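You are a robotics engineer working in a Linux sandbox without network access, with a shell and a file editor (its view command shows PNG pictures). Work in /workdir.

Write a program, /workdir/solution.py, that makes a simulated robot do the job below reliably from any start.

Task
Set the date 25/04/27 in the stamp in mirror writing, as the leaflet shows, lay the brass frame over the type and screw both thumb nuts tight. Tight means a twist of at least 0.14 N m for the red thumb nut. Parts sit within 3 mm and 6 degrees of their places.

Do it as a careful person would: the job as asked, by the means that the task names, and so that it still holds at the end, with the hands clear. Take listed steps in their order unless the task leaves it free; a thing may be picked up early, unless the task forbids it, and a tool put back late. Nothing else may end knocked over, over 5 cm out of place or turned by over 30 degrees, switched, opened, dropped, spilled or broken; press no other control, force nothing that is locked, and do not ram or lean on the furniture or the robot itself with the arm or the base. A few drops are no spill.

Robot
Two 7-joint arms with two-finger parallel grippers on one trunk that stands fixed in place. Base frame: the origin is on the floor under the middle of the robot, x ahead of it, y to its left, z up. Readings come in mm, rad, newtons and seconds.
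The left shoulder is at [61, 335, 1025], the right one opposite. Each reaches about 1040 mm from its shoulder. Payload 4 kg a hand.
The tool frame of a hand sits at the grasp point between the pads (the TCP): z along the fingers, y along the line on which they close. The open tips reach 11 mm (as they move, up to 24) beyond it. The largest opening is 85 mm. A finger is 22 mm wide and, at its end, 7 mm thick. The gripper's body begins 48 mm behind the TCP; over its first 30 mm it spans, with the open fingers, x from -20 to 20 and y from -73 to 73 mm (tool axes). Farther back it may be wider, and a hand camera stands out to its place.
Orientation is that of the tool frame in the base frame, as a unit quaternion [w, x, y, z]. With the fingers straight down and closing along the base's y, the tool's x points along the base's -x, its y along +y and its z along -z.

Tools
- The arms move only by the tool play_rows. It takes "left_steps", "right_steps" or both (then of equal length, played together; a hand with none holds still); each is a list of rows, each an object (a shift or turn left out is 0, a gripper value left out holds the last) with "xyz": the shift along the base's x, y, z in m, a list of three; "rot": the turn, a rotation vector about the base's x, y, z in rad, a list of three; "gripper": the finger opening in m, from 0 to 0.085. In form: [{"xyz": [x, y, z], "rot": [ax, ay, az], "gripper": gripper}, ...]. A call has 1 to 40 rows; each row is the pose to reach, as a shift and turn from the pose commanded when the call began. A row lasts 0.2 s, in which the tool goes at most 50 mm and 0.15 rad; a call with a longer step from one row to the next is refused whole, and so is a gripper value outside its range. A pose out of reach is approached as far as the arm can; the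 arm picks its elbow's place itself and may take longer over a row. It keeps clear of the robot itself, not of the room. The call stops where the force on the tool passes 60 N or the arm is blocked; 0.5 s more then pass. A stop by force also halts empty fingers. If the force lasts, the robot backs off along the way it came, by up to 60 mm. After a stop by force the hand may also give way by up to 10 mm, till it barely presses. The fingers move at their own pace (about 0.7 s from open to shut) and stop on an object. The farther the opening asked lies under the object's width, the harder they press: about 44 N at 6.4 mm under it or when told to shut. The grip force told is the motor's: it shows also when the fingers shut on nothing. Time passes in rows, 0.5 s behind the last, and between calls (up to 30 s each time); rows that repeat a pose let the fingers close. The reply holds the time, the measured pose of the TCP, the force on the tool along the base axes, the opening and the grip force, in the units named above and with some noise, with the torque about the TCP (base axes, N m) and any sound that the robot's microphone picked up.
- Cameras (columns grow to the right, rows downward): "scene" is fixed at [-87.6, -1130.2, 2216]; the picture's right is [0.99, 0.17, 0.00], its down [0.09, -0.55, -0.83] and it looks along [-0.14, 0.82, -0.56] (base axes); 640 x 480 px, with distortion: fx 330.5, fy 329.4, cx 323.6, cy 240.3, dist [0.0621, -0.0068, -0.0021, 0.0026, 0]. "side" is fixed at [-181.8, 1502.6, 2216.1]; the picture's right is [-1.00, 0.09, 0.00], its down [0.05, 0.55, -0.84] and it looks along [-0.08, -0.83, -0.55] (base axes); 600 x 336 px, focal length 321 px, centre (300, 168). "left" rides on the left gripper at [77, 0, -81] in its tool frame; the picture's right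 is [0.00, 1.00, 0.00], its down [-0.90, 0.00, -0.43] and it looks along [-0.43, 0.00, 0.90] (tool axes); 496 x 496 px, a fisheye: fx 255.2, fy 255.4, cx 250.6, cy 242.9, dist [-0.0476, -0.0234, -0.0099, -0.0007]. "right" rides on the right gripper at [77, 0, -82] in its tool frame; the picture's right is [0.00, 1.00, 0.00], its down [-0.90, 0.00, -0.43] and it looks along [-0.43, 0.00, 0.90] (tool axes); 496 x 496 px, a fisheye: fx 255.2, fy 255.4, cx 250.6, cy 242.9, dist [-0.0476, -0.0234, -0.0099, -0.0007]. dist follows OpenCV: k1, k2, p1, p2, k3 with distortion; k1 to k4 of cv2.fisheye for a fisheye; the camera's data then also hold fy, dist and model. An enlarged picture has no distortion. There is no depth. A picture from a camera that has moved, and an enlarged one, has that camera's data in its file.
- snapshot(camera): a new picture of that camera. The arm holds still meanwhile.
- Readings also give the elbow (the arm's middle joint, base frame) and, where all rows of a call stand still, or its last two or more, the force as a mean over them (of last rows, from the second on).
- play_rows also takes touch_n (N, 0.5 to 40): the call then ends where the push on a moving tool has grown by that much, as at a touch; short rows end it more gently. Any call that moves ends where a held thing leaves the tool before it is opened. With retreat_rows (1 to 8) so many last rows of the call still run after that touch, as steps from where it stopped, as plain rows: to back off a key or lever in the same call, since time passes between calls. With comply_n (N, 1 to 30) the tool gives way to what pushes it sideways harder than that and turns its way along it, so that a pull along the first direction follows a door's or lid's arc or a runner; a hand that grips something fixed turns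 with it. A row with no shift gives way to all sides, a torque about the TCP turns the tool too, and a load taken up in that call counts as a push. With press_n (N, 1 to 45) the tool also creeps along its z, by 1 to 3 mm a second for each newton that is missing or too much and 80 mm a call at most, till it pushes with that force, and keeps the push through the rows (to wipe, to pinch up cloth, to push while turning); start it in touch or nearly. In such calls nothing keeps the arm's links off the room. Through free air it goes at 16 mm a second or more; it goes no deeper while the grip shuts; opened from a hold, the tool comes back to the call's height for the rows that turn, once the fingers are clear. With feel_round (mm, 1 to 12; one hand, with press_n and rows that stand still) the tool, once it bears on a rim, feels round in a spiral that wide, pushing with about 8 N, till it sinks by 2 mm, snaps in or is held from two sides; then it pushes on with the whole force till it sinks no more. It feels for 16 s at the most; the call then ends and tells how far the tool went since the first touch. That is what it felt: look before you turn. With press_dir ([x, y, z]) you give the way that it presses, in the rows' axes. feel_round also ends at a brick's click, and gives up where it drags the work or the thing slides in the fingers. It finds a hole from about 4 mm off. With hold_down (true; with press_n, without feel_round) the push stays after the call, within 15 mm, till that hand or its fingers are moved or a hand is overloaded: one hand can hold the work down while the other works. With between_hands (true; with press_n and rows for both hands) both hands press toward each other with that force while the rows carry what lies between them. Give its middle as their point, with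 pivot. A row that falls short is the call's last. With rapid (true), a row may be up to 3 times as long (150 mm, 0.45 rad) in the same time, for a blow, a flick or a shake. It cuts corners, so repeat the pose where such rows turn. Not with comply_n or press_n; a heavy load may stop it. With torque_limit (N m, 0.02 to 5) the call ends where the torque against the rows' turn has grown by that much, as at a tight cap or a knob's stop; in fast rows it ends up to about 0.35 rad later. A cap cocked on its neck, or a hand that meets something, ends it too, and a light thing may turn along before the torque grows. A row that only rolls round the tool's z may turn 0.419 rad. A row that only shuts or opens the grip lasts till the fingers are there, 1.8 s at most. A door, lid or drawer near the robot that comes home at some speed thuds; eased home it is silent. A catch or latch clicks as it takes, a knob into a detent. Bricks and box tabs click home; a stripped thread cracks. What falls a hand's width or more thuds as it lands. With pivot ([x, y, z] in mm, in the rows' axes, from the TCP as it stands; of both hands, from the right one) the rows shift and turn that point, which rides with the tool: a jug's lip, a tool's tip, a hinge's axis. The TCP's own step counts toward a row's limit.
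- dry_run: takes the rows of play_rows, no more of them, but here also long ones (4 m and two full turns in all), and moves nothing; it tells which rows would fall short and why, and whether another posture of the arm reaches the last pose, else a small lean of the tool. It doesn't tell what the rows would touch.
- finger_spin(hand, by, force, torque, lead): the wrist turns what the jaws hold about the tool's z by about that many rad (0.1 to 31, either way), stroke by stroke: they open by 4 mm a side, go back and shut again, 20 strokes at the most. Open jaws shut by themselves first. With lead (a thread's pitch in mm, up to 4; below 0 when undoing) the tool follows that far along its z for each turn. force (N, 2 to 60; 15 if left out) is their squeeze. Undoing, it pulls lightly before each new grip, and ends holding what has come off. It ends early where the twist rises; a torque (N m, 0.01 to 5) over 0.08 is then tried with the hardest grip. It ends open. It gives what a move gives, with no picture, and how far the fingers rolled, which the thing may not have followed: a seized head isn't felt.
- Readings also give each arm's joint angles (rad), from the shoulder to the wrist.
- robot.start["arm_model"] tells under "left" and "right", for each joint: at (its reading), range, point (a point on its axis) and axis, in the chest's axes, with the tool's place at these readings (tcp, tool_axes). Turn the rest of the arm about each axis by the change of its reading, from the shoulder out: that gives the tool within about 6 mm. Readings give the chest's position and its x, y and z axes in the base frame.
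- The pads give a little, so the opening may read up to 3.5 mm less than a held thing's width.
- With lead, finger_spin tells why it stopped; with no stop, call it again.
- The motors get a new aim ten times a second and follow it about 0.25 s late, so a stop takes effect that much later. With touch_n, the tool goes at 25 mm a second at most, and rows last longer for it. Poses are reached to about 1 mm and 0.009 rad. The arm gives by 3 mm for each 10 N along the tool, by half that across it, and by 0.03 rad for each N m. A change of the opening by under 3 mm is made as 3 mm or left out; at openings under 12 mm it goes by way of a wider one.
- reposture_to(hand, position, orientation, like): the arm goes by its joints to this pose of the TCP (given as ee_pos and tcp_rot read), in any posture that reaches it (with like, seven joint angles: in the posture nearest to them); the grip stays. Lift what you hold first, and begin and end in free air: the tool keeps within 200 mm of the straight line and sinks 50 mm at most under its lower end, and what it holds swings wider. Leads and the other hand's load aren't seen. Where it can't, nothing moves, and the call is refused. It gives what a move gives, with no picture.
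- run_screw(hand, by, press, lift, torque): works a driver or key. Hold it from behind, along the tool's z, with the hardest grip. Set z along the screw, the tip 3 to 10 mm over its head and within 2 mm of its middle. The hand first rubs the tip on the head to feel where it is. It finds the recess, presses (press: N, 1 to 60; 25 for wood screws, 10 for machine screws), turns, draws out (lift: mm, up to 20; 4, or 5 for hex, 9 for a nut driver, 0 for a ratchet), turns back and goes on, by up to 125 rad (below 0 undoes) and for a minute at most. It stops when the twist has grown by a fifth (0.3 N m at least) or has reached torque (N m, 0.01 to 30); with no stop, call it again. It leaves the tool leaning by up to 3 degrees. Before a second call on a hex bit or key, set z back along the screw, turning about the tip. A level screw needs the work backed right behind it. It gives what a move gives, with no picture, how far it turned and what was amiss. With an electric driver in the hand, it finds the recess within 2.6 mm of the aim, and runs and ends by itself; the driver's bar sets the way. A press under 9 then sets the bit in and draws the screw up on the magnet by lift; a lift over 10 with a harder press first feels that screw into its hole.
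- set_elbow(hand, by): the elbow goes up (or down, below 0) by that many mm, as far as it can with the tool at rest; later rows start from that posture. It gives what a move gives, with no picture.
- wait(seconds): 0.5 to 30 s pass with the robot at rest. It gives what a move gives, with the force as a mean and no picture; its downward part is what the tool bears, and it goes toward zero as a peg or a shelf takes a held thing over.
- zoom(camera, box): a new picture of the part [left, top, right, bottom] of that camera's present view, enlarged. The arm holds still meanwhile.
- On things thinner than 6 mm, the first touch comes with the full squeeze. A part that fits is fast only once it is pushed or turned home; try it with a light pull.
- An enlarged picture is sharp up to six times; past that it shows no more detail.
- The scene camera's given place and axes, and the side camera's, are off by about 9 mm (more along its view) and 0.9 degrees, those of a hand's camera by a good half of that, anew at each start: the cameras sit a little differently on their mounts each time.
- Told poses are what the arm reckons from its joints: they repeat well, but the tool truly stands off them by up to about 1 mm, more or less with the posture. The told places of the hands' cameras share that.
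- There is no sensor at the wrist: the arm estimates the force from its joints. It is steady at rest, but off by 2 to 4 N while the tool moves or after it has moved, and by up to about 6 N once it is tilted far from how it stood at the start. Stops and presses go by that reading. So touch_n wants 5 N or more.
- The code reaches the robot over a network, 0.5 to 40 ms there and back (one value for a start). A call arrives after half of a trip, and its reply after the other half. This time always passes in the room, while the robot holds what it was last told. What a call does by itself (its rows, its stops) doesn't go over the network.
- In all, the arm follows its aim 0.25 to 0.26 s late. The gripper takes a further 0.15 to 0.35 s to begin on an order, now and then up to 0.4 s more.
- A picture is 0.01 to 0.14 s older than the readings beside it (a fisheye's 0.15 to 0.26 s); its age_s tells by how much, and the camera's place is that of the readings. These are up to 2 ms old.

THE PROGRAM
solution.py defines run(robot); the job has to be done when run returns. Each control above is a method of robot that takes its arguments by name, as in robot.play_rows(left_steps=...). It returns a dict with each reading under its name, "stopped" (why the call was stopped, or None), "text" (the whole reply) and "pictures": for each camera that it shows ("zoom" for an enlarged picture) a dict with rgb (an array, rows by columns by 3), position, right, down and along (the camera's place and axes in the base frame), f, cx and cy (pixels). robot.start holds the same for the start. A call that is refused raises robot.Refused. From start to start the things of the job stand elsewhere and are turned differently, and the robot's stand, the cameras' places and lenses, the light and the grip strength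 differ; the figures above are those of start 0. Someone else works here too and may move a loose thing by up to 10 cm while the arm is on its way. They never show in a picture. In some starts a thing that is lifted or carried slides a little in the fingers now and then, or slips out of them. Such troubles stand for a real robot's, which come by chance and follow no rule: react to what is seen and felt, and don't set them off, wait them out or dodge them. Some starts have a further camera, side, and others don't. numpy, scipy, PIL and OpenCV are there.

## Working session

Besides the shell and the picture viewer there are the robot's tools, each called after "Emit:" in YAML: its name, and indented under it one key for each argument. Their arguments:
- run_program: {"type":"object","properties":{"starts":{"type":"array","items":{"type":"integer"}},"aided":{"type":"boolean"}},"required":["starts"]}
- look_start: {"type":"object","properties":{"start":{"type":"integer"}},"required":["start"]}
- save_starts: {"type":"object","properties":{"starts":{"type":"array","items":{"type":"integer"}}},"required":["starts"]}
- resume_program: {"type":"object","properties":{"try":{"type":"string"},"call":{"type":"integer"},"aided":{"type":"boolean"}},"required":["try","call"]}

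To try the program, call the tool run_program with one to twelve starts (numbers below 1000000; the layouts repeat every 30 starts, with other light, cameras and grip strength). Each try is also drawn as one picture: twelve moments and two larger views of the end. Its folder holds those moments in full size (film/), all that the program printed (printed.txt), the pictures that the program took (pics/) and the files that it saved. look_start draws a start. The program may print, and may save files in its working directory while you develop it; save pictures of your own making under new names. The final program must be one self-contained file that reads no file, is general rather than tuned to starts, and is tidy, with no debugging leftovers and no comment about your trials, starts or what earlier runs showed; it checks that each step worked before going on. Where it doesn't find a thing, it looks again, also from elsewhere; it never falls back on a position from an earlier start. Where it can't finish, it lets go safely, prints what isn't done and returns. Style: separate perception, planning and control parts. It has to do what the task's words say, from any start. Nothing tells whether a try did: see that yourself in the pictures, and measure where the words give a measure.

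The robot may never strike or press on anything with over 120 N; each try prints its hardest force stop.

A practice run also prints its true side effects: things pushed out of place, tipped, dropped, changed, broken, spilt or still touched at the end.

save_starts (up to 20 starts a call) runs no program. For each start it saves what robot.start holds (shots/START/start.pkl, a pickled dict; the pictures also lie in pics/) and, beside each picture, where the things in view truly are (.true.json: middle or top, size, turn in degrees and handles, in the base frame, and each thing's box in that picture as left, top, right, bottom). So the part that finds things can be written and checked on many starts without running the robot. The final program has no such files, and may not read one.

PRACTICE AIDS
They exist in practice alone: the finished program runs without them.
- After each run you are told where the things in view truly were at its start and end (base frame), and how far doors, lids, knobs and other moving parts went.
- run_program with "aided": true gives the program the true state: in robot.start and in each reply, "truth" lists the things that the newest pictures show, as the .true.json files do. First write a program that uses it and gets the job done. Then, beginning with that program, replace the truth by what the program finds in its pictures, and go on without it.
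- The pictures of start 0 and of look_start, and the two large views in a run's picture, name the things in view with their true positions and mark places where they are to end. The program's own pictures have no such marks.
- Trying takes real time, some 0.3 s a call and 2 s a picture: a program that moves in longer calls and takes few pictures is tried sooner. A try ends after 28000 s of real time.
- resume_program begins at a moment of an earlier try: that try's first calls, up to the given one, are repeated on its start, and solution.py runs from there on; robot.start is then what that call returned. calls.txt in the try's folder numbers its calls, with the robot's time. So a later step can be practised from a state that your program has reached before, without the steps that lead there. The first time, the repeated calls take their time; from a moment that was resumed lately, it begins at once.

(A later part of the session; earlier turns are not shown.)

```bash
cd /workdir && cat src/e_plan.py
```

```text
# ======================================================================================
# Planning
# ======================================================================================

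WRIST_TO_TCP = 309.5
ARM_REACH = 728.0         # shoulder to wrist, a little short of the stretched arm
HAND_BOXES = [((-21, -73, -85), (21, 73, -42)), ((-45, -45, -360), (45, 45, -56)),      # body and wrist
              ((35, -25, -130), (105, 25, -62))]                                        # camera
TRAVEL_HEIGHT = 110.0     # of the TCP over the table; whatever is carried then clears everything
GRIP_LIFT = 30.0          # this much of the way to and from a grip is straight up and down
ROWS_PER_CALL, TURN_PER_ROW = 40, 0.14
NUT_OPENING, STROKE_OPENING = 33.0, 27.0
LONG_SWING = 1.24         # the widest turn of the fingers round a nut that stays clear of the types


def shoulder_of(start, side):
    point = start["arm_model"][side]["point"]
    return np.array([point[0][0], point[0][1], point[1][2]]) + start["chest position"]


def told_camera(picture):
    axes = np.array([picture["right"], picture["down"], picture["along"]], float).T
    return make_pose(picture["position"], Rotation.from_matrix(axes).as_matrix())


def zoom_box(lens, camera, points):
    pixels = project(lens, camera, points)
    middle = (pixels.min(axis=0) + pixels.max(axis=0)) / 2
    half = np.maximum(np.ptp(pixels, axis=0) / 2, 30)
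    size = np.array(lens["rgb"].shape[1::-1])
    return [int(value) for value in np.r_[np.clip(middle - half, 0, size - 20), np.clip(middle + half, 20, size)]]


def tool_pose(position, yaw, lean=(0.0, 0.0, 0.0)):
    """Fingers down, the camera looking along `yaw`, then turned by the rotation vector `lean`."""
    return make_pose(position, turn(lean) @ turn(UP * yaw) @ FINGERS_DOWN)


def yaw_and_lean(tool):
    axis = np.cross(-UP, tool[:3, 2])
    lean = axis * np.arctan2(np.linalg.norm(axis), -tool[2, 2]) / max(np.linalg.norm(axis), 1e-9)
    return yaw_of(turn(-lean) @ tool[:3, :3] @ FINGERS_DOWN), lean


def lean_of(tool):
    return np.pi - tilt_of(tool)


def bearing(shoulder, position):
    return np.arctan2(position[1] - shoulder[1], position[0] - shoulder[0])


def winding_for(shoulder, position, yaw):
    """About how far the last joint is from the middle of its range with the tool at this yaw."""
    return wrap(yaw - bearing(shoulder, position) - np.pi)


def plan_leg(shoulder, here, there, winding, pace):
    """Poses along a straight line; the tool turns the way round that the last joint allows."""
    (yaw, lean), (end_yaw, end_lean) = yaw_and_lean(here), yaw_and_lean(there)
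    start, end = here[:3, 3], there[:3, 3]
    winding += wrap(winding_for(shoulder, start, yaw) - winding)
    swing = wrap(bearing(shoulder, end) - bearing(shoulder, start))
    spin = wrap(end_yaw - yaw)
    if abs(winding + spin - swing) > max(np.pi, abs(winding) + 0.2):
        spin -= 2 * np.pi * np.sign(winding + spin - swing)
    count = int(np.ceil(max(np.linalg.norm(end - start) / pace,
                            (abs(spin) + np.linalg.norm(end_lean - lean)) / TURN_PER_ROW, 1)))
    poses = [tool_pose(start + (end - start) * share, yaw + spin * share, lean + (end_lean - lean) * share)
             for share in np.arange(1, count + 1) / count]
    return poses, winding + spin - swing


def split_path(start, poses):
    """Cuts a path into calls whose rows are few enough and turn less than half a turn."""
    parts = [[]]
    for pose in poses:
        if len(parts[-1]) == ROWS_PER_CALL or np.linalg.norm(difference(start, pose)[3:]) > 2.9:
            start = parts[-1][-1]
            parts.append([])
        parts[-1].append(pose)
    return parts


def overreach(shoulder, tool):
    """By how much the wrist would lie beyond the arm's reach with the tool at this pose."""
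    return np.linalg.norm(tool[:3, 3] - WRIST_TO_TCP * tool[:3, 2] - shoulder) - ARM_REACH


def within_reach(shoulder, tool, spare=12.0):
    """The pose, drawn toward the shoulder as far as the arm needs."""
    back = -2.0 * heading(bearing(shoulder, tool[:3, 3]))
    for _ in range(200):
        if overreach(shoulder, tool) <= -spare:
            break
        tool = shifted(tool, back)
    return tool


def box_distance(pose, half, points):
    """How far points lie outside a rectangle on the table; below 0 inside it."""
    beyond = np.abs(transform(np.linalg.inv(pose), points)[..., :2]) - half
    return np.linalg.norm(beyond.clip(0), axis=-1) + beyond.max(axis=-1).clip(None, 0)


def parking_path(shoulder, tool, mat):
    """Draws the idle hand in, then swings it outward until it is well clear of the mat."""
    start, yaw, path = bearing(shoulder, tool[:3, 3]), yaw_and_lean(tool)[0], []
    for swing in np.sign(shoulder[1]) * np.arange(0.0, 1.7, 0.2):
        position = shoulder + 300 * heading(start + swing) + 50 * UP
        path.append(tool_pose(position, yaw + swing))
        if box_distance(mat, MAT_HALF, position) > 370:
            break
    return path


def survey_poses(shoulder, mat, count):
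    """Three places to look from; each further survey takes others."""
    aside, back = [(0, -60), (50, 0), (-50, -110)][count % 3]
    return [within_reach(shoulder, tool_pose(transform(mat, [x + aside, back, 210]), yaw_of(mat)))
            for x in (-150, 40, 230)]


def way_up(shoulder, tool, height):
    """Straight up to this height; at the edge of the arm's reach the last part draws in."""
    if tool[2, 3] > height - 3:
        return []
    top = within_reach(shoulder, at_height(tool, height), 3.0)
    return [top] if distance(top, tool) < 1 else [at_height(tool, min(height, tool[2, 3] + GRIP_LIFT)), top]


def travel_path(shoulder, here, there, height):
    """Up to the travel height, across, and down again."""
    if distance(here, there) < 6 and np.linalg.norm(difference(here, there)[3:]) < 0.15:
        return [there]
    return [*way_up(shoulder, here, height), *way_up(shoulder, there, height)[::-1], there]


def finger_pose(tips, yaw, width, lean=(0.0, 0.0, 0.0)):
    """The tool's pose that brings the finger tips to this point when they are `width` apart."""
    return tool_pose(tips, yaw, lean) @ make_pose(-tip_length(width) * UP)


def reachable_grip(shoulder, tips, yaw, width, rise=0.0):
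    """A grip from above that leans outward no more than the reach needs; `rise` keeps a leaning finger up."""
    outward = -heading(bearing(shoulder, tips) + np.pi / 2)
    for lean in np.arange(0.0, 0.5, 0.02):
        grip = finger_pose(tips + rise * lean * UP, yaw, width, lean * outward)
        if overreach(shoulder, shifted(grip, GRIP_LIFT * UP)) < -3:
            return grip
    raise Trouble("a part is out of reach")


def centred(held):
    """A part's pose in the hand once the flat pads have squared it up between them."""
    pitch = np.arctan2(held[0, 2], -held[2, 2])
    return make_pose(held[:3, 3] * [1, 0, 1], turn([0, -pitch, 0]) @ FINGERS_DOWN)


def hand_gap(tool, opening, points):
    """The least distance between these points and the gripper with its camera."""
    local = transform(np.linalg.inv(tool), points)
    return min(np.maximum(np.array(low) - local, local - high).max(axis=1).min()
               for low, high in finger_boxes(opening) + HAND_BOXES)


def hand_height(tool, opening):
    """The height of the hand's lowest point, less a margin that is wider for its body than for its fingers."""
    boxes, centre, up = np.array(finger_boxes(opening)[:1] + finger_boxes(opening)[3:4] + HAND_BOXES), tool[2, 3], tool[2, :3]
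    return (centre + np.minimum(boxes[:, 0] * up, boxes[:, 1] * up).sum(axis=1) - [2.5, 2.5, 8, 8, 8]).min()


def ways_down(body, held, width, table):
    """How a held part can be set on the table, as (cost, its pose over the origin), the best first.

    The hand leans so that the part comes down the right way up, or failing that on its side.
    """
    axis, ways = held[:3, 2] if abs(held[1, 2]) < 0.5 else held[:3, 0], []
    for quarter in range(4):
        up = turn([0, quarter * np.pi / 2, 0]) @ axis
        lean, uprightness = np.arctan2(up[0], -up[2]), up @ held[:3, 2]
        for short in (0.0, 0.1, 0.2) if abs(lean) < 1.4 and uprightness > -0.5 else ():
            part = make_pose([0, 0, 0], turn([0, lean - np.sign(lean) * short, 0]) @ FINGERS_DOWN @ held[:3, :3])
            part = at_height(part, table - transform(part, body.outline.points)[:, 2].min())
            fall = max(0.0, table - hand_height(part @ np.linalg.inv(held), width))
            if fall < 5:
                ways.append((7 * (1 - uprightness) + 8 * short + abs(lean) + 0.4 * fall, shifted(part, fall * UP)))
    return sorted(ways, key=lambda way: way[0])


def stray_grips(body, pose, table):
    """All grips that stay clear of the table, as (cost, tool's pose, the part's pose in the hand, width)."""
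    grips = []
    for (middle, across, width), side, pitch in product(body.holds, (1, -1), np.arange(36) * np.pi / 18):
        along = UP if abs(across[2]) < 0.5 else np.array([1.0, 0, 0])
        axes = np.column_stack([np.cross(side * across, along), side * across, along]) @ turn([0, pitch, 0])
        if pose[2, :3] @ axes[:, 2] > -0.4:
            continue
        for aside, depth in product((0, -4, 4, -8, 8), (7, 5, 3, 1.5, 0, -1.5)):
            offset = make_pose([aside, 0, depth - tip_length(width)])
            square = make_pose(middle, axes) @ offset
            tools = [(roll, pose @ make_pose(middle, axes @ turn([roll, 0, 0])) @ offset) for roll in (0, 0.25, -0.25)]
            tools = [(roll, tool) for roll, tool in tools if hand_height(tool, width) > table]
            if tools and hand_gap(square, width + 4, body.outline.points) > 1.5:
                held = np.linalg.inv(square)
                grips += [(cost + lean_of(tool) + 8 * abs(roll) + 0.1 * abs(aside) + 0.04 * (depth - 7) ** 2,
                           tool, held, width)
                          for cost, _ in ways_down(body, held, width, table)[:1] for roll, tool in tools]
    return sorted(grips, key=lambda grip: grip[0])


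def next_grips(body, part):
    """The grips that a part at this pose will want next: a steep one if it lies, else a type's from either end."""
    middle = transform(part, body.middle)
    if tilt_of(part) > 1.0:
        yaw = np.arctan2(part[1, 2], part[0, 2])
        return [finger_pose(middle, yaw, 20.0, heading(yaw + np.pi / 2))]
    return [finger_pose(middle, yaw_of(part) + spin, 20.0) for spin in (0, np.pi) if body is TYPE_BODY]


def surface_points(solids):
    """Points on the tops and sides of these solids."""
    points = []
    for pose, boxes in solids:
        for low, high in boxes:
            axes = [np.linspace(start, end, int((end - start) / 4) + 2) for start, end in zip(low, high)]
            grid = np.stack(np.meshgrid(*axes, indexing="ij"), axis=-1)
            points += [transform(pose, face.reshape(-1, 3)) for face in (grid[[0, -1]], grid[:, [0, -1]], grid[:, :, -1])]
    return np.vstack(points)


def grid_points(pose, half, step):
    axes = [np.linspace(-extent, extent, int(2 * extent / step) + 2) for extent in half]
    return transform(pose, np.stack(np.meshgrid(*axes, [0.0]), axis=-1).reshape(-1, 3))


def angles(start, end):
    return np.linspace(start, end, int(abs(end - start) / TURN_PER_ROW) + 2)


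def stroke_pose(stud, yaw, angle, press=0.0):
    """Finger tips round a nut, set off away from the types so that they can swing. `stud` has x outward."""
    tips = stud[:3, 3] + 4.0 * heading(yaw_of(stud) + angle) + (NUT_SEAT - 6.5 - press) * UP
    return finger_pose(tips, yaw + angle, 2 * NUT_RADIUS)


class Bench:
    """Where the things on the table are, and where that leaves room."""

    def __init__(self, mat, shoulder):
        self.mat, self.shoulder = mat, shoulder
        self.holder = self.rack = self.frame = self.rest = None
        self.nuts = []          # the loose ones
        self.types = []         # (character, pose) of the loose ones
        self.grips_tried = []   # on parts that have fallen

    @property
    def table(self):
        return self.mat[2, 3]

    def stud(self, end):
        """The foot of the stud at this end of the holder, with x pointing outward."""
        return self.holder @ level_pose([end * STUD_X, 0, 0], 0.0 if end > 0 else np.pi)

    def blocks(self, without=(), laden=True):
        """Each thing as blocks: (pose of the top face, half sizes). Holder and rack count as full if `laden`."""
        things = [(self.holder, HOLDER_HEIGHT, HOLDER_HALF), (self.rack, RACK_FLOOR + 4, RACK_HALF),
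                  (self.frame, REST_HEIGHT + FRAME_THICKNESS, FRAME_HALF), (self.rest, REST_HEIGHT, REST_HALF),
                  *((nut, NUT_HEIGHT, (NUT_RADIUS, NUT_RADIUS)) for nut in self.nuts)]
        if laden:
            things += [(self.holder, HOLDER_HEIGHT + THREAD_START, (100, 11)),
                       (self.rack, RACK_FLOOR + TYPE_HEIGHT, (102, 37))]
        return [(at_height(pose, self.table + height), half) for pose, height, half in things
                if pose is not None and not any(pose is other for other in without)]

    def solids(self, stamp):
        """The things in detail, as (pose, boxes); `stamp` is the outline of the holder with what is on it."""
        return [(self.holder, stamp.boxes), *((pose, FACE.boxes) for _, pose in self.types),
                *((pose, [((-a, -b, self.table - pose[2, 3]), (a, b, 0))]) for pose, (a, b) in self.blocks(laden=False))]

    def leaflets(self):
        """Points on the sloping stands of the leaflets behind the mat."""
        x, z = np.meshgrid(np.arange(-300.0, 560.0, 12.0), np.arange(0.0, 270.0, 12.0))
        return transform(self.mat, np.stack([x, MAT_HALF[1] - 10 + z * np.where(x < 110, 0.5, 0.2), z], -1).reshape(-1, 3))

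    def obstacles(self, without=()):
        return np.vstack([self.leaflets(), *(grid_points(pose, half, 5.0) for pose, half in self.blocks(without))])

    def room(self, points, without=()):
        """How far each point is from the nearest thing or edge of the working area."""
        area = self.mat @ make_pose([BESIDE_MAT / 4, -10, 0]), (MAT_HALF[0] + BESIDE_MAT / 4, MAT_HALF[1] - 5)
        return np.min([-box_distance(*area, points),
                       *(box_distance(pose, half, points) for pose, half in self.blocks(without))], axis=0)

    def spare(self, places, yaw):
        """For a holder at each of these places: the margin by which an upright hand reaches both studs.

        Nearness to the leaflets counts like a lack of reach.
        """
        ends = np.array([places + side * (STUD_X + 4) * heading(yaw) for side in (-1, 1)])
        wrists = ends * [1, 1, 0] + (self.table + 100 + WRIST_TO_TCP) * UP
        return np.minimum(ARM_REACH - np.linalg.norm(wrists - self.shoulder, axis=-1),
                          MAT_HALF[1] - 30 - transform(np.linalg.inv(self.mat), ends)[..., 1]).min(axis=0)

    def holder_workable(self):
        return self.spare(self.holder[:3, 3], yaw_of(self.holder)) > 0

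    def holder_spot(self):
        """The best workable place near the holder, and the nuts that lie in the way of it."""
        grid, options = grid_points(at_height(self.mat, self.holder[2, 3]), MAT_HALF, 4.0), []
        for spin in np.arange(-1.5, 1.55, 0.1):
            yaw = yaw_of(self.holder) + spin
            places = grid[self.spare(grid, yaw) > 2]
            places = places[self.room(places, [self.holder, *self.nuts]) > HOLDER_HALF[1] + 5]
            if abs(wrap(yaw - yaw_of(self.mat))) > 1.35 or not len(places):
                continue
            rim = places[:, None] + grid_points(level_pose([0, 0, 0], yaw), HOLDER_HALF, 15.0)
            room = self.room(rim, [self.holder, *self.nuts]).min(axis=1)
            if self.frame is not None:      # the fingers need room to take the frame by its middle
                room = np.minimum(room, box_distance(self.frame, (20, 36), rim).min(axis=1))
            in_way = [box_distance(level_pose(nut[:3, 3], yaw), HOLDER_HALF, places) < NUT_RADIUS + 12
                      for nut in self.nuts]
            cost = (np.linalg.norm(places - self.holder[:3, 3], axis=1) + 120 * abs(spin) + 90 * sum(in_way)
                    + 20 * (10 - self.spare(places, yaw)).clip(0) + 20 * (16 - room).clip(0))
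            best = np.where(room > 6, cost, np.inf).argmin()
            if room[best] > 6:
                options.append((cost[best], level_pose(places[best], yaw),
                                [nut for nut, hit in zip(self.nuts, in_way) if hit[best]]))
        if not options:
            raise Trouble("there is no free place for the holder within reach")
        return min(options, key=lambda option: option[0])[1:]

    def lift_between(self, start, end):
        """How high the holder must be carried from one pose to the other."""
        way = difference(start, end)
        swept = np.vstack([grid_points(start @ nudge(share * way), HOLDER_HALF, 11.0)
                           for share in np.linspace(0, 1, 12)])
        return 12 + max([0.0] + [pose[2, 3] - self.table for pose, half in self.blocks([self.holder])
                                 if box_distance(pose, half, swept).min() < 6])

    def nut_grip(self, nut, upright=False):
        """The grip on a nut that leaves most room round the hand. Leaning keeps the pads upright."""
        obstacles, options = self.obstacles([nut]), []
        for lean in (0.0,) if upright else (0.0, 0.1, -0.1, 0.2, -0.2, 0.3, -0.3, 0.4, -0.4, 0.5, -0.5):
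            for yaw in yaw_of(self.mat) + np.arange(0, 2 * np.pi, np.pi / 12):
                tips = nut[:3, 3] + (9 * abs(lean) - 10.5) * UP
                grip = finger_pose(tips, yaw, 2 * NUT_RADIUS, lean * heading(yaw + np.pi / 2))
                winding = abs(winding_for(self.shoulder, tips, yaw))
                if winding < 2.4 and overreach(self.shoulder, shifted(grip, GRIP_LIFT * UP)) < -4:
                    gap = min(hand_gap(shifted(grip, lift * UP), NUT_OPENING, obstacles) for lift in (0, 60))
                    options.append((min(gap, 7) - 3 * abs(lean) - 0.3 * winding, gap, grip))
        _, gap, grip = max(options, key=lambda option: option[0], default=(0, -1, None))
        return grip if gap > 0 else None

    def comfortable(self, tool):
        """Whether the arm takes this pose well within its joints' ranges, with a low wrist over the table."""
        wrist = tool[:3, 3] - WRIST_TO_TCP * tool[:3, 2]
        arm = (wrist - self.shoulder) @ tool[:3, :3]
        x, y, z = transform(np.linalg.inv(self.mat), wrist)
        return (overreach(self.shoulder, shifted(tool, GRIP_LIFT * UP)) < -4 and abs(np.arctan2(arm[1], arm[0])) < 2.5
                and 0.9 < np.arccos(arm[2] / np.linalg.norm(arm)) < 1.9
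                and (z > 280 or -MAT_HALF[0] - 40 < x < MAT_HALF[0] + BESIDE_MAT and y > -MAT_HALF[1] - 40))

    def hand_room(self, tools, opening, obstacles):
        """The least gap round the hand at these poses, as far as it matters."""
        if not all(self.comfortable(tool) for tool in tools):
            return -50.0
        return min([5.0] + [hand_gap(tool, opening, obstacles) for tool in tools])

    def free_place(self, body, part, held, opening, keep_free=()):
        """The nearest pose to `part` that is within easy reach, with room round it, the hand and the next grip."""
        spots, spins = grid_points(at_height(self.mat, part[2, 3]), MAT_HALF, 10.0), np.arange(-6, 6) * np.pi / 6
        room = np.min([self.room(spots), *(box_distance(*area, spots) for area in keep_free)], axis=0)
        beyond = np.linalg.norm((spots - self.shoulder)[:, :2], axis=1) - ARM_REACH + 25
        wanted = 25 + np.linalg.norm(transform(part, body.outline.points)[:, :2] - part[:2, 3], axis=1).max()
        cost = np.linalg.norm(spots - part[:3, 3], axis=1) + 30 * ((wanted - room).clip(0) + beyond.clip(0))
        obstacles, best = self.obstacles(), (-np.inf, None)
        for index in np.argsort(cost[:, None] + 150 * np.abs(spins), axis=None)[:5000]:
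            place = make_pose(spots[index // len(spins)], turn(UP * spins[index % len(spins)]) @ part[:3, :3])
            merit = self.hand_room([place @ np.linalg.inv(held)], opening, obstacles)
            if merit == 5:
                merit += (50 + self.hand_room(next_grips(body, place), 30.0, obstacles)) / 55
            best = max(best, (merit, place), key=lambda entry: entry[0])
            if merit == 6:
                break
        return best[1]

    def stray_grip(self, body, pose, solids):
        """The best grip on a fallen part, as (tool's pose, the part's pose in the hand, width); each is given once."""
        obstacles, best = np.vstack([self.leaflets(), surface_points(solids)]), (np.inf, None)
        for cost, tool, held, width in stray_grips(body, pose, self.table):
            if cost - 10 > best[0]:
                break
            if self.comfortable(tool) and all(np.linalg.norm(difference(tool, other) / np.repeat([3, 0.15], 3)) > 1
                                              for other in self.grips_tried):
                gap = min(self.hand_room([tool], width, obstacles),
                          self.hand_room([tool, tool @ make_pose(-GRIP_LIFT * UP)], width + 10, obstacles))
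                if gap > -1 and cost - 2 * gap < best[0]:
                    best = (cost - 2 * gap, (tool, held, width))
        if best[1] is None:
            raise Trouble("there is no room to take the fallen part")
        self.grips_tried.append(best[1][0])
        return best[1]

    def in_order(self, body, pose):
        """Whether a part stands the right way up where it can be taken in the usual way."""
        height, level = pose[2, 3] + 2 * body.middle[2] - self.table, tilt_of(pose) < 0.1
        if body is FRAME_BODY:
            return tilt_of(pose) < 0.03 and abs(height - REST_HEIGHT) < 2 and self.room(pose[:3, 3], [self.rest]) > 20
        if body is TYPE_BODY and self.rack is not None and box_distance(self.rack, RACK_HALF, pose[:3, 3]) < 0:
            return level and abs(height - RACK_FLOOR) < 2
        return (level and abs(height) < 3 and self.room(pose[:3, 3]) > 25
                and self.hand_room(next_grips(body, pose), 30.0, self.obstacles()) > 2)

    def close_poses(self, place):
        """Three poses from which the hand's camera sees a place from different sides."""
        x, y, _ = transform(np.linalg.inv(self.mat), place[:3, 3])
        return [within_reach(self.shoulder, tool_pose(transform(self.mat, [x + back, min(y, 45) + aside, 115]), yaw_of(self.mat)))
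                for back, aside in ((20, 65), (20, -65), (100, 0))]

    def hiding_places(self, near, rack):
        """Places all over the holder, and perhaps the rack, where a fallen part hardly shows from afar."""
        places = [self.holder @ make_pose([x, 0, 16]) for x in np.linspace(-90, 90, 6)]
        if rack and self.rack is not None:
            places += [self.rack @ make_pose([x, y, 15]) for x in np.linspace(-102, 102, 6) for y in (-40, 0, 40)]
        return sorted(places, key=lambda place: distance(place, near))

    def stroke_yaw(self, end):
        """The tool's yaw for a nut: along the row, with the camera on the side that has room."""
        obstacles, stud = self.obstacles([self.holder]), self.stud(end)

        def merit(yaw):
            gap = min(hand_gap(stroke_pose(stud, yaw, angle), STROKE_OPENING, obstacles)
                      for angle in (-LONG_SWING / 2, LONG_SWING / 2))
            return min(gap, 15) - 30 * max(0.0, abs(winding_for(self.shoulder, stud[:3, 3], yaw)) - 2.0)

        return max((yaw_of(stud) + np.pi, yaw_of(stud)), key=merit)
```

```bash
cd /workdir && cat src/f_control.py src/z_devtap.py; cat dd.py exp/drops.py mkresume.py ed.py ctx.sh
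```

```text
# ======================================================================================
# Control: one arm, its fingers and its camera
# ======================================================================================

class Arm:
    def __init__(self, robot, side):
        self.robot, self.side = robot, side
        self.reading = robot.start
        self.lens = robot.start["pictures"][side]
        self.shoulder = shoulder_of(robot.start, side)
        self.mount = np.linalg.inv(self.tool) @ told_camera(self.lens)
        self.told_mount = self.mount
        self.aim = self.tool

    # ---- readings

    def read(self, name):
        return self.reading[f"{self.side}_{name}"]

    @property
    def tool(self):
        w, x, y, z = self.read("tcp_rot")
        return make_pose(self.read("ee_pos"), Rotation.from_quat([x, y, z, w]).as_matrix())

    @property
    def opening(self):
        return self.read("gripper_width")

    @property
    def squeeze(self):
        return self.read("gripper_force")

    @property
    def twist(self):
        return self.read("ft_torque")[2]

    @property
    def push(self):
        return self.read("wrist_force")[2]

    @property
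    def winding(self):
        """How far the last joint has turned the tool from the middle of its range, about the upward axis."""
        return self.read("joint angles")[6] * (1 if self.side == "right" else -1)

    # ---- pictures

    def view_of(self, picture):
        rotation = told_camera(picture)[:3, :3] @ self.told_mount[:3, :3].T
        tool = make_pose(self.tool[:3, 3], rotation)
        return View(picture, tool @ self.mount, tool, self.opening)

    def calibrate(self):
        """Measures how the camera sits on the hand; tells whether that worked."""
        self.mount = self.told_mount
        views = [self.zoom(transform(self.tool, box_corners((-22, side * 30, -36), (22, side * 60, 22))))
                 for side in (-1, 1)]
        fit = fit_fingers(views)
        if fit.quality > 0.8:
            self.mount = np.linalg.inv(fit.pose) @ views[0].camera
        return fit.quality > 0.8

    def snapshot(self):
        return self.view_of(self.robot.snapshot(camera=self.side)["pictures"][self.side])

    def zoom(self, points):
        """An enlarged picture that shows these points."""
        box = zoom_box(self.lens, self.tool @ self.mount, np.array(points))
        return self.view_of(self.robot.zoom(camera=self.side, box=box)["pictures"]["zoom"])

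    # ---- motion

    def play(self, poses, fingers=None, **options):
        """Plays the poses as one call's rows and tells why the arm stopped early, or None.

        Rows count from the commanded pose, which `aim` keeps track of. `fingers` maps rows to openings.
        """
        start = self.aim
        rows = [{"xyz": ((pose[:3, 3] - start[:3, 3]) / 1000).tolist(),
                 "rot": turn_vector(pose[:3, :3] @ start[:3, :3].T).tolist()} for pose in poses]
        for row, opening in (fingers or {}).items():
            rows[row]["gripper"] = float(opening) / 1000
        self.reading = self.robot.play_rows(**{f"{self.side}_steps": rows}, **options)
        stopped = self.reading["stopped"]
        if not stopped:
            self.aim = poses[-1]
        elif "row's line" in self.reading["text"]:
            way = poses[-1][:3, 3] - start[:3, 3]
            self.aim = shifted(start, way * ((self.tool - start)[:3, 3] @ way) / (way @ way))
        else:
            self.aim = self.tool
        return stopped

    def follow(self, waypoints, opening=None, pace=40.0, rest=2, **options):
        """Goes straight from waypoint to waypoint and rests at the last, so that pictures are true."""
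        here, winding, poses = self.aim, self.winding, []
        for there in waypoints:
            leg, winding = plan_leg(self.shoulder, here, there, winding, pace)
            poses += leg + [there]
            here = there
        for part in split_path(self.aim, poses[:-1] + [here] * rest):
            stopped = self.play(part, None if opening is None else {0: opening}, **options)
            if stopped:
                return stopped
            opening = None
        return None

    def move(self, *waypoints, **options):
        """A move through free air; where it ends shows how well the commanded pose is known."""
        for _ in range(3):
            stopped = self.follow(waypoints, **options)
            if stopped:
                raise Trouble(f"the arm was stopped: {stopped}")
            error = difference(self.aim, self.tool)
            if np.linalg.norm(error[:3]) < 2.5 and np.linalg.norm(error[3:]) < 0.025:
                self.aim = self.aim @ nudge(0.15 * error)
                return
            self.aim, waypoints = self.tool, waypoints[-1:]
        raise Trouble("the arm did not get to its goal")

    def lower(self, goal, beyond, force=7.0, pace=1.5):
        """Sinks straight down on this pose and a little beyond; tells how high over it the tool stopped."""
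        waypoints = [at_height(goal, self.aim[2, 3] - 1), shifted(goal, -beyond * UP)]
        self.follow(waypoints, pace=pace, rest=0, touch_n=force)
        return self.tool[2, 3] - goal[2, 3]

    def set_fingers(self, opening):
        self.play([self.aim], {0: opening})




class Tap:
    """development only: logs every call and pickles the replies"""
    def __init__(s, robot):
        s.r=robot; s.start=robot.start; s.Refused=robot.Refused; s.log=[('start',{},robot.start)]
    def __getattr__(s, name):
        f=getattr(s.r,name)
        def call(**k):
            o=f(**k); s.log.append((name,k,o))
            side='left' if 'left_steps' in k else 'right' if 'right_steps' in k else k.get('hand',getattr(s,'side','left'))
            s.side=side
            if name not in('zoom','snapshot','dry_run'):
                extra=[l for l in o['text'].split('\n') if not l.startswith(('time_s','left_','right_','chest','left joints allow','right joints allow'))]
                LOG(f"  #{len(s.log)-1} t={o['time_s']} {name} {({a:(len(b) if 'steps' in a else b) for a,b in k.items()})} p={o[side+'_ee_pos']} F={o[side+'_wrist_force']} T={o[side+'_ft_torque']} w={o[side+'_gripper_width']} g={o[side+'_gripper_force']} j={np.round(o[side+'_joint angles'],2).tolist()} {' '.join(extra)}")
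            else: LOG(f"  #{len(s.log)-1} {name} {k if name!='dry_run' else o['text']}")
            return o
        return call
def show(p): return np.r_[p[:3,3],np.degrees(Rotation.from_matrix(p[:3,:3]).as_euler('xyz'))].round(2)
LINES=[];FITS=[]
def LOG(*a): LINES.append(' '.join(map(str,a)))
_print=print
def print(*a): LOG('!!',*a);_print(f'#{len(TAP.log)-1}',*a)
def _wrap(cls,name):
    f=getattr(cls,name)
    def g(self,*a,**k):
        LOG('>',name,[x for x in a if isinstance(x,(int,float,str))])
        o=f(self,*a,**k)
        if isinstance(o,(int,float,tuple,np.floating,np.bool_)): LOG('<',name,o)
        return o
    g.__name__=name;setattr(cls,name,g)
for _n in [n for n in vars(Job) if callable(getattr(Job,n)) and n not in('__init__','go','go_look','holds','tool_for','stamp','attempt','type_grip','frame_grip','track_load','track_stamp','grasp','release')]: _wrap(Job,_n)
import copy
STATES=[]
def _keep(name):
    f=getattr(Job,name)
    def g(self,*a,**k):
        if self.arm is not None:
            A={k:v for k,v in self.arm.__dict__.items() if k not in('robot','reading','lens')}
            J={k:(v.name if isinstance(v,Kind) else v) for k,v in self.__dict__.items() if k not in('robot','arm','bench')}
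            STATES.append(copy.deepcopy((len(TAP.log)-1,name,[x for x in a if isinstance(x,(int,str))],A,self.bench.__dict__,J)))
        return f(self,*a,**k)
    g.__name__=name;setattr(Job,name,g)
for _n in('look_round','set_type','lay_frame','put_nut_on','run_nut_down','tighten','bring_holder_near'): _keep(_n)
_wrap(Arm,'lower');_wrap(Arm,'calibrate')
_measure=measure
def measure(view,outline,guess,ranges,freedom,solids=()):
    f=_measure(view,outline,guess,ranges,freedom,solids)
    n=next((k for k in('FACE','FRAME','NUT','STUD','BUSH','TIP') if globals()[k] is outline),'TYPE' if any(outline is t.outline for t in TYPES.values()) else 'STAMP')
    FITS.append((len(TAP.log)-1,n,view.camera,view.tool,view.opening,outline.__dict__,guess,f.pose,ranges,freedom,solids))
    LOG(f'    fit{len(FITS)-1}',n,show(f.pose),'d',show(np.linalg.inv(guess)@f.pose),f'q={f.quality:.2f} n={f.count}')
    return f
_track_held=track_held
def track_held(view,outline,guess,freedom):
    n0=len(FITS);f=_track_held(view,outline,guess,freedom)
    if len(FITS)==n0:
        n='FRAME' if outline is FRAME else 'NUT' if outline is NUT else 'TYPE'
        FITS.append((len(TAP.log)-1,n,view.camera,view.tool,view.opening,outline.__dict__,guess,f.pose,None,freedom,()))
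        LOG(f'    fit{len(FITS)-1}',n,show(f.pose),'d',show(np.linalg.inv(guess)@f.pose),f'q={f.quality:.2f} n={f.count} SLID')
    return f
_read_face=read_face
def read_face(top,grey,pixel,yaws):
    r=_read_face(top,grey,pixel,yaws)
    if len(yaws)==1: LOG('    face',r[1],round(r[0],2),show(np.linalg.inv(top.pose)@r[2])[:2])
    return r
_run=run
def run(robot):
    import pickle,traceback
    global TAP
    np.set_printoptions(suppress=True,linewidth=200,precision=2)
    TAP=Tap(robot)
    try: globals().get('RESUME',_run)(TAP)
    except Exception: print(traceback.format_exc()[-900:])
    finally:
        pickle.dump(TAP.log,open('log.pkl','wb'));pickle.dump(STATES,open('states.pkl','wb'));pickle.dump(FITS,open('fits.pkl','wb'));open('log.txt','w').write('\n'.join(LINES))
from dev import *
import os
def mk(d):
    v=View.__new__(View);v.__dict__.update(d);v.lens=dict(v.lens,rgb=v.rgb);return v
def drops(pat='020_*'):
    out=[]
    for r in sorted(glob.glob(f'runs/{pat}')):
        if not os.path.exists(r+'/drops.pkl'): continue
        for k,d in enumerate(pickle.load(open(r+'/drops.pkl','rb'))):
            d['views']=[mk(v) for v in d['views']];d['close']=[mk(v) for v in d['close']];d['id']=r[5:].replace('start','')+f'.{k}'
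            b=Bench(d['bench']['mat'],d['bench']['shoulder']);b.__dict__.update(d['bench']);d['bench']=b
            out.append(d)
    return out
CH={'zero':'0','one':'1','three':'3','four':'4','seven':'7','eight':'8','two':'2','five':'5','slash':'/'}

def RESUME(robot):
    import pickle,random
    rng=random.Random(int(abs(robot.start['pictures']['left']['rgb'].astype(int).sum())))
    job=Job(robot);job.take_position();job.look_round();job.bring_holder_near()
    arm,bench=job.arm,job.bench
    for c in '138': TYPES[c]=Kind(f"type '{c}'", TYPE_HEIGHT, 14.0, (14.5, 18.5), 26.0, type_outline(c),[1, 0.2, 0.3, 0.002, 0.005, 0.003])
    DATA=[]
    def truth(): return robot.log[-1][2].get('truth',[])
    def drop(goal,name,lo=0.1):
        way=travel_path(arm.shoulder,arm.aim,goal,bench.table+TRAVEL_HEIGHT)
        here,w,poses=arm.aim,arm.winding,[]
        for there in way:
            leg,w=plan_leg(arm.shoulder,here,there,w,40.0);poses+=leg+[there];here=there
        poses=poses[:34]+[poses[:34][-1]]*2
        row=rng.randrange(0,len(poses)-2)
        part=split_path(arm.aim,poses)[0];row=min(row,len(part)-1)
        arm.play(part,{row:job.load.opening+4})
        job.load=job.held=None
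        arm.play([arm.aim]*3)
        views=[];T={}
        for pose in survey_poses(arm.shoulder,bench.mat,0):
            job.go(pose,FULL_OPENING);views.append(arm.snapshot())
            t=truth();t=t['things'] if isinstance(t,dict) else t
            for x in t: T[(x['name'],tuple(np.round(x.get('centre',[0,0,0]))))]=x
        return views,T,row,len(poses)
    known={}
    def record(name,goal):
        nonlocal known
        views,T,row,n=drop(goal,name)
        new=[x for k,x in T.items() if name in k[0] and not any(k[0]==q[0] and np.linalg.norm(np.subtract(k[1],q[1]))<2.5 for q in known)]
        others=[x for k,x in T.items() if name not in k[0] and known and not any(k[0]==q[0] and np.linalg.norm(np.subtract(k[1],q[1]))<2.5 for q in known) and 'type' in k[0] and x.get('tilt',0)>3]
        known={**known,**T}
        close=[]
        if new:
            c=np.array(new[0]['centre']);P=level_pose(c,yaw_of(bench.mat))
            for dx,dy in((20,65),(20,-65),(100,0)):
                job.go(within_reach(arm.shoulder,tool_pose([*transform(P,[dx,dy,0])[:2],bench.table+115],yaw_of(P))))
                r=120 if 'frame' in name else 36
                close.append(arm.zoom(transform(P,box_corners((-r,-r,0),(r,r,0)))))
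        for v in views+close: v.lens={k:x for k,x in v.lens.items() if k!='rgb'}
        DATA.append(dict(name=name,views=[v.__dict__ for v in views],close=[v.__dict__ for v in close],new=new,T=T,bench=copy.deepcopy(bench.__dict__),types_set=job.types_set))
        def where(x):
            p=np.array(x['centre']);return 'rack' if box_distance(bench.rack,RACK_HALF,p)<0 else 'holder' if box_distance(bench.holder,HOLDER_HALF,p)<0 else 'mat'
        print(name,f'row {row}/{n}',[(where(x),x['tilt'],x['foot_top_z']) for x in new],[x['name'] for x in others])
        pickle.dump(DATA,open('drops.pkl','wb'))
    names={'0':'zero','1':'one','3':'three','4':'four','7':'seven','8':'eight'}
    for pose in survey_poses(arm.shoulder,bench.mat,0):
        job.go(pose,FULL_OPENING);arm.snapshot();t=truth();t=t['things'] if isinstance(t,dict) else t
        for x in t: known[(x['name'],tuple(np.round(x.get('centre',[0,0,0]))))]=x
    order=list('134780');rng.shuffle(order)
    for k,c in enumerate(order[:5]):
        try:
            if k in(0,1): job.set_type()
        except Trouble as e: print('set:',e);job.put_down();bench.strays=[]
        try:
            job.pick_type(c)
            record(names[c],job.tool_for(shifted(bench.holder@type_seat(job.types_set),rng.choice([37,37,16])*UP)))
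        except Trouble as e: print('drop:',e);job.put_down();bench.strays=[]
    for nut in list(bench.nuts):
        try:
            job.pick_nut(nut,bench.nut_grip(nut))
            record('nut',job.tool_for(shifted(bench.holder@nut_seat(rng.choice([1,-1]),THREAD_START),28*UP)))
        except Trouble as e: print('drop:',e);job.put_down()
    try:
        job.pick_frame();record('frame',job.tool_for(shifted(bench.holder,45*UP)))
    except Trouble as e: print('drop:',e)
# mkresume.py run call codefile : solution.py = src + tap + restored job + experiment(job)
from fv import *
import os,base64,subprocess
run,call,code=sys.argv[1],int(sys.argv[2]),sys.argv[3]
L,F=loadfits(run)
if os.path.exists(f'runs/{run}/states.pkl'):
    S=[s for s in pickle.load(open(f'runs/{run}/states.pkl','rb')) if s[0]==call][0];_,_,_,A,B,J=S
else:
    class R: start=L[0][2]
    side=[k['camera'] for n,k,o in L if n=='zoom'][0];arm=Arm(R,side);f=[f for f in F if f[0]<=call and f[1]=='STAMP'][-1]
    arm.mount=np.linalg.inv(f[3])@f[2];arm.reading=[o for n,k,o in L[:call+1] if n=='play_rows'][-1];arm.aim=arm.tool
    A={k:v for k,v in arm.__dict__.items() if k not in('robot','reading','lens')}
    mat=find_mat([Arm(R,s).view_of(R.start['pictures'][s]) for s in('left','right')])
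    b=Bench(at_height(mat,f[7][2,3]-HOLDER_HEIGHT),arm.shoulder);b.holder=f[7];B=b.__dict__
    J=dict(surveys=1,types_set=8,frame_laid=True,nuts_on={1,-1},nuts_down={1,-1})
lens={k:v for k,v in L[0][2]['pictures'][A['side']].items() if k!='rgb'}
blob=base64.b64encode(pickle.dumps((A,B,J,lens))).decode()
subprocess.run('./build.sh')
open('solution.py','a').write(f'''
def RESUME(robot):
    import pickle,base64
    A,B,J,lens=pickle.loads(base64.b64decode("{blob}"))
    job=Job(robot);job.__dict__.update(J);job.load={{k.name:k for k in (*TYPES.values(),A_NUT,A_FRAME,A_HOLDER)}}.get(job.load)
    job.arm=Arm.__new__(Arm);job.arm.__dict__.update(A,robot=robot,reading=robot.start,lens=dict(lens,rgb=np.zeros((496,496,3),np.uint8)))
    job.bench=Bench(B['mat'],B['shoulder']);job.bench.__dict__.update(B)
    if job.arm.side+'_ee_pos' not in robot.start: job.arm.reading=robot.wait(seconds=0.5)
    experiment(job)
'''+open(code).read())
def edit(p,pairs):
    s=open(p).read()
    for a,b in pairs:
        assert s.count(a)==1,(p,s.count(a),a);s=s.replace(a,b)
    open(p,'w').write(s)
def between(p,a,b,new):
    s=open(p).read();i=s.index(a);j=s.index(b,i);open(p,'w').write(s[:i]+new+s[j:])
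#!/bin/bash
# ctx.sh run before after [nth]
grep -B$2 -A$3 -m${4:-1} '^!!' runs/$1/log.txt | sed -e 's/ j=\[[^]]*\]//' -e "s/play_rows //" -e "s/'camera': //" -e 's/the commanded pose is now the measured one//' | cut -c1-230
```

```bash
cd /workdir && sed -n 1,300p src/g_job.py
```

```text
# ======================================================================================
# The job's steps
# ======================================================================================

# Searches as (ranges, freedom): for a stamp that should not have moved, and for one that may have.
STAMP_NEAR = ([2, 2, 0, 0, 0, 0], [2, 2, 0.3, 0, 0, 0.004])
STAMP_FAR = ([9, 9, 0, 0, 0, 0.06], [5, 5, 0.3, 0, 0, 0.05])
# Sideways offsets for renewed tries at a fit, in the holder's axes.
PROBES = [(0, 0), (0, 0), (0.5, 0), (-0.5, 0), (0, 0.5), (0, -0.5), (1, 0), (-1, 0), (0, 1), (0, -1)]
SNUG_TWIST, TIGHT_TWIST = 0.095, 0.205       # N m; the job asks for 0.14
HOLD_DOWN = 15.0          # N; this push on a nut keeps the holder from turning along
CORNER_LEVER = 0.011      # m; times the squeeze, the twist at which a nut's corners force the pads apart


class Kind:
    """A kind of part and how it is held. `freedom` tells how well its pose between the fingers is known."""

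    def __init__(self, name, body, widths, opening, outline=None, freedom=None):
        self.name, self.body, self.widths, self.opening = name, body, widths, opening
        self.outline, self.freedom = outline, freedom

    def fits(self, opening):
        return self.widths[0] < opening < self.widths[1]


TYPES = {character: Kind(f"type '{character}'", TYPE_BODY, (14.5, 18.5), 26.0, type_outline(character),
                         [1, 0.2, 0.3, 0.002, 0.005, 0.003]) for character in DATE}
A_FRAME = Kind("frame", FRAME_BODY, (33.0, 38.0), 46.0, FRAME, [1, 0.5, 0.5, 0.01, 0.02, 0.01])
A_NUT = Kind("nut", NUT_BODY, (17.0, 22.5), 28.0, NUT, [1, 0.3, 0.3, 0, 0, 0])
A_HOLDER = Kind("holder", None, (34.0, 50.0), 50.0)


class Job:
    def __init__(self, robot):
        self.robot = robot
        self.arm = self.bench = self.survey = None
        self.mishap = np.eye(4)             # where the hand was when a step last failed
        self.load = self.held = None        # the kind of part in the hand, and its pose there
        self.surveys = 0
        self.types_set, self.frame_laid, self.tight = 0, False, False
        self.nuts_on, self.nuts_down = set(), set()     # as ends of the holder, 1 and -1
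        self.twists, self.presses = {1: 0.0, -1: 0.0}, {1: 9.0, -1: 9.0}

    # ---- the whole job

    def do(self):
        """Goes step by step; after a step that failed it frees the hand and looks at everything anew."""
        self.take_position()
        failures = 0
        while not self.tight:
            try:
                if failures or not self.surveys:
                    self.put_down()
                    self.look_round()
                    self.bring_holder_near()
                self.next_step()
                failures = 0
            except (Trouble, self.robot.Refused) as trouble:
                failures, self.mishap = failures + 1, self.arm.tool
                if failures == 6 or self.surveys > 20:
                    raise
                print(f"Looking again: {trouble}.")

    def next_step(self):
        if self.types_set < len(DATE):
            self.set_type()
        elif not self.frame_laid:
            self.lay_frame()
        elif self.nuts_on - self.nuts_down:
            self.run_nut_down(max(self.nuts_on - self.nuts_down))
        elif len(self.nuts_on) < 2:
            self.put_nut_on(max({1, -1} - self.nuts_on))
        else:
            self.tighten()

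    def undone(self):
        steps = [(self.types_set == len(DATE), f"setting the characters {DATE[self.types_set:]}"),
                 (self.frame_laid, "laying the frame"), (len(self.nuts_on) == 2, "putting on both nuts"),
                 (self.tight, "tightening the nuts")]
        return [name for done, name in steps if not done]

    def withdraw(self):
        """Sets down what is still in the hand and takes the hand clear."""
        self.put_down()
        self.go(survey_poses(self.arm.shoulder, self.bench.mat, 0)[1])

    # ---- moving and handling

    def go(self, goal, opening=None, **options):
        """Travels over the things to this pose; a hand that leans far keeps higher."""
        arm = self.arm
        lean = max(lean_of(goal), lean_of(arm.aim))
        height = self.bench.table + TRAVEL_HEIGHT + 80 * max(0.0, lean - 0.5)
        arm.move(*travel_path(arm.shoulder, arm.aim, goal, height), opening=opening, **options)

    def go_look(self, pose, back, height):
        tool = tool_pose(transform(pose, [back, 0, height]), yaw_of(pose))
        self.go(within_reach(self.arm.shoulder, tool), FULL_OPENING)

    def holds(self):
        return self.load.fits(self.arm.opening)

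    def grasp(self, kind, grip, part):
        self.arm.move(grip, pace=5.0, rest=1, touch_n=14.0)
        self.arm.set_fingers(0.0)
        self.load, self.held = kind, centred(np.linalg.inv(self.arm.tool) @ part)
        if not self.holds():
            width = self.arm.opening
            self.release()
            raise Trouble(f"the fingers shut to {width} mm instead of on the {kind.name}")

    def release(self):
        self.arm.set_fingers(max(self.load.opening, self.arm.opening + 6))
        self.load = self.held = None

    def tool_for(self, part):
        return part @ np.linalg.inv(self.held)

    def set_down(self, part):
        """Lowers the load to this pose by touch and lets go."""
        goal = self.tool_for(part)
        self.go(shifted(goal, GRIP_LIFT * UP))
        for _ in range(3):
            if self.arm.lower(goal, 2.0, pace=2.0) < 5:
                break
        self.release()

    def set_aside(self, keep_free=()):
        """Puts the load down on the nearest free place of the table, and tells its pose there."""
        arm, bench, body = self.arm, self.bench, self.load.body
        ways = ways_down(body, self.held, arm.opening, bench.table)
        if not ways:
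            raise Trouble(f"the {self.load.name} cannot be set down as it is held")
        part = level_pose([*(arm.tool @ self.held)[:2, 3], 0], yaw_and_lean(arm.tool)[0]) @ ways[0][1]
        part = bench.free_place(body, part, self.held, self.load.opening, keep_free)
        self.set_down(part)
        return part

    def put_down(self):
        """Frees the hand: the frame goes back to its rest, a smaller part to a free place. Tells where."""
        if self.load is None or not self.holds():
            self.load = self.held = None
            return None
        if self.load.body is not FRAME_BODY:
            return self.set_aside()
        place = facing(self.bench.rest, yaw_of(self.arm.tool @ self.held))
        self.set_down(place)
        return place

    # ---- parts that have fallen

    def recover(self, kind, places):
        """Looks for a part at these places and handles it until it stands in order; tells its pose then."""
        for place in places:
            pose = self.examine(kind.body, place)
            if pose is not None:
                break
        else:
            raise Trouble(f"the {kind.name} is not to be found")
        for _ in range(5):
            if self.bench.in_order(kind.body, pose):
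                return level_pose(pose[:3, 3], yaw_of(pose))
            print(f"Putting the {kind.name} right.")
            self.pick_stray(kind, pose)
            pose = self.examine(kind.body, self.middle_of(kind.body, self.put_down()))
            if pose is None:
                break
        raise Trouble(f"the {kind.name} does not stay as it was set down")

    def middle_of(self, body, pose):
        return level_pose(transform(pose, body.middle), yaw_of(pose if body is FRAME_BODY else self.bench.mat))

    def examine(self, body, place):
        """The pose of a part near this place, from pictures taken from three sides; None if there is none."""
        bench, corner = self.bench, np.array([*body.half, 0])
        taken = [transform(pose, TYPE_BODY.middle) for pose in [pose for _, pose in bench.types] + [
            bench.holder @ type_seat(index) for index in range(self.types_set)]]
        taken += [transform(pose, NUT_BODY.middle) for pose in bench.nuts + [
            bench.holder @ nut_seat(end) for end in self.nuts_on]]
        for _ in range(2):
            views = []
            for tool in bench.close_poses(place):
                self.go(tool, FULL_OPENING)
                views.append(self.arm.zoom(transform(place, box_corners(-corner, corner))).tinted(self.survey.gain))
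            pose = find_body(views, body, place, bench.solids(self.stamp()), taken * (body is not FRAME_BODY))
            if pose is None or np.abs(difference(place, self.middle_of(body, pose))[:3]).max() < 13:
                break
            place = self.middle_of(body, pose)
        return pose

    def pick_stray(self, kind, pose):
        grip, held, width = self.bench.stray_grip(kind.body, pose, self.bench.solids(self.stamp()))
        self.go(grip @ make_pose(-GRIP_LIFT * UP), width + 10)
        self.grasp(Kind(kind.name, kind.body, (width - 4, width + 2), width + 10), grip, pose)
        self.held = held

    # ---- finding the things

    def take_position(self):
        """Finds the mat, parks the arm that is farther from it and calibrates the other's camera."""
        arms = [Arm(self.robot, side) for side in ("left", "right")]
        views = [arm.view_of(arm.lens) for arm in arms]
        for spin in (0.7, -1.4, None):
            mat = find_mat(views)
            if mat is not None:
                break
            if spin is None:
                raise Trouble("the mat is not to be seen")
            for arm in arms:
                arm.move(tool_pose(arm.aim[:3, 3], yaw_and_lean(arm.aim)[0] + spin))
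                views.append(arm.snapshot())
        arm, idle = sorted(arms, key=lambda arm: np.linalg.norm(arm.shoulder - mat[:3, 3]))
        self.arm, self.bench = arm, Bench(mat, arm.shoulder)
        idle.move(*parking_path(idle.shoulder, idle.tool, mat))
        for pose in survey_poses(arm.shoulder, mat, 0):
            self.go(pose)
            if arm.calibrate():
                return
        raise Trouble("the hand's camera does not show the fingers clearly")

    def stamp(self):
        return stamp_outline(self.types_set, self.frame_laid, self.nuts_on)

    def look_round(self):
        """Looks over the whole table and finds every part anew."""
        arm, bench, views = self.arm, self.bench, []
        self.surveys += 1
        for pose in survey_poses(arm.shoulder, bench.mat, self.surveys - 1):
            self.go(pose, FULL_OPENING)
            views.append(arm.snapshot())
        survey = self.survey = Survey(views, bench.mat)
        if not self.find_stamp() and (self.types_set < len(DATE) or self.frame_laid):   # else the frame may hide it
            raise Trouble("the holder is not to be seen")
        bench.rack, bench.types = next(iter(survey.racks()), None), []
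        bench.nuts = survey.nuts([(bench.holder, [((-104, -22, -HOLDER_HEIGHT), (104, 22, THREAD_START))])])
        bench.frame = None if self.frame_laid else next(iter(survey.frames()), None)
        if bench.rest is None:
            bench.rest = bench.frame

    def find_stamp(self):
        """Finds the holder, and sees whether the frame has got into place meanwhile."""
        bench, survey, was_laid = self.bench, self.survey, self.frame_laid
        known = [] if bench.holder is None else [bench.holder]
        options = [] if self.nuts_on else [(False, guess) for guess in survey.holders() + known]
        if self.types_set == len(DATE):
            options = [(True, guess) for guess in survey.frames(HOLDER_HEIGHT + FRAME_SEAT)] + options
        for self.frame_laid, guess in options:
            guess = at_height(guess, bench.table + HOLDER_HEIGHT)
            if self.look_at_holder(facing(guess, yaw_of(bench.holder)) if known else guess):
                return True
        self.frame_laid = was_laid
        return False

    def look_at_holder(self, guess):
        """Measures the holder, and with it the table's height. Returns the picture if the holder is there."""
        bench, (ranges, freedom) = self.bench, STAMP_FAR
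        self.go_look(guess, 0, 85)
        view = self.arm.zoom(transform(guess, box_corners((-116, -32, 0), (116, 32, 20))))
        fit = measure(view, self.stamp(), guess, ranges, freedom)
        freedom = [5, 5, 0.3 if self.types_set else 3, 0, 0, 0.05]
        fit = measure(view, self.stamp(), fit.pose, np.divide(ranges, 4), freedom)
        if not fit.good:
            return None
        bench.holder = fit.pose
        bench.mat = at_height(bench.mat, fit.pose[2, 3] - HOLDER_HEIGHT)
        return view

    def inspect(self):
        """Checks from above that the stamp is where it was, with all that has been put on it."""
        view = self.look_at_holder(self.bench.holder)
        if not view or characters_set(view, self.bench.holder) < self.types_set:
            raise Trouble("the stamp does not look as it should")

    def track_stamp(self, view):
        solids = [(view.tool @ self.held, self.load.outline.boxes)] if self.load else []
        fit = track(view, self.stamp(), self.bench.holder, STAMP_NEAR, STAMP_FAR, solids)
        if not fit.good:
            raise Trouble("the holder is no longer where it was")
        self.bench.holder = fit.pose

    def track_load(self, view):
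        if not self.holds():
            raise Trouble(f"the {self.load.name} is no longer in the hand")
        fit = track_held(view, self.load.outline, view.tool @ self.held, self.load.freedom)
        if not fit.good:
            raise Trouble(f"the {self.load.name} does not sit in the hand as it did")
        self.held = np.linalg.inv(view.tool) @ fit.pose

    def hover(self, seat, lift, low, high):
        """Holds the load over its seat and measures it in a picture of this box round the seat."""
        goal = self.tool_for(shifted(self.bench.holder @ seat, lift * UP))
        self.go(goal, **({"touch_n": 14.0} if distance(goal, self.arm.aim) < 6 else {}))
        view = self.arm.zoom(transform(self.bench.holder @ seat, box_corners(low, (*high, lift))))
        self.track_load(view)
        return view

    # ---- making the holder workable

    def bring_holder_near(self):
        bench = self.bench
```

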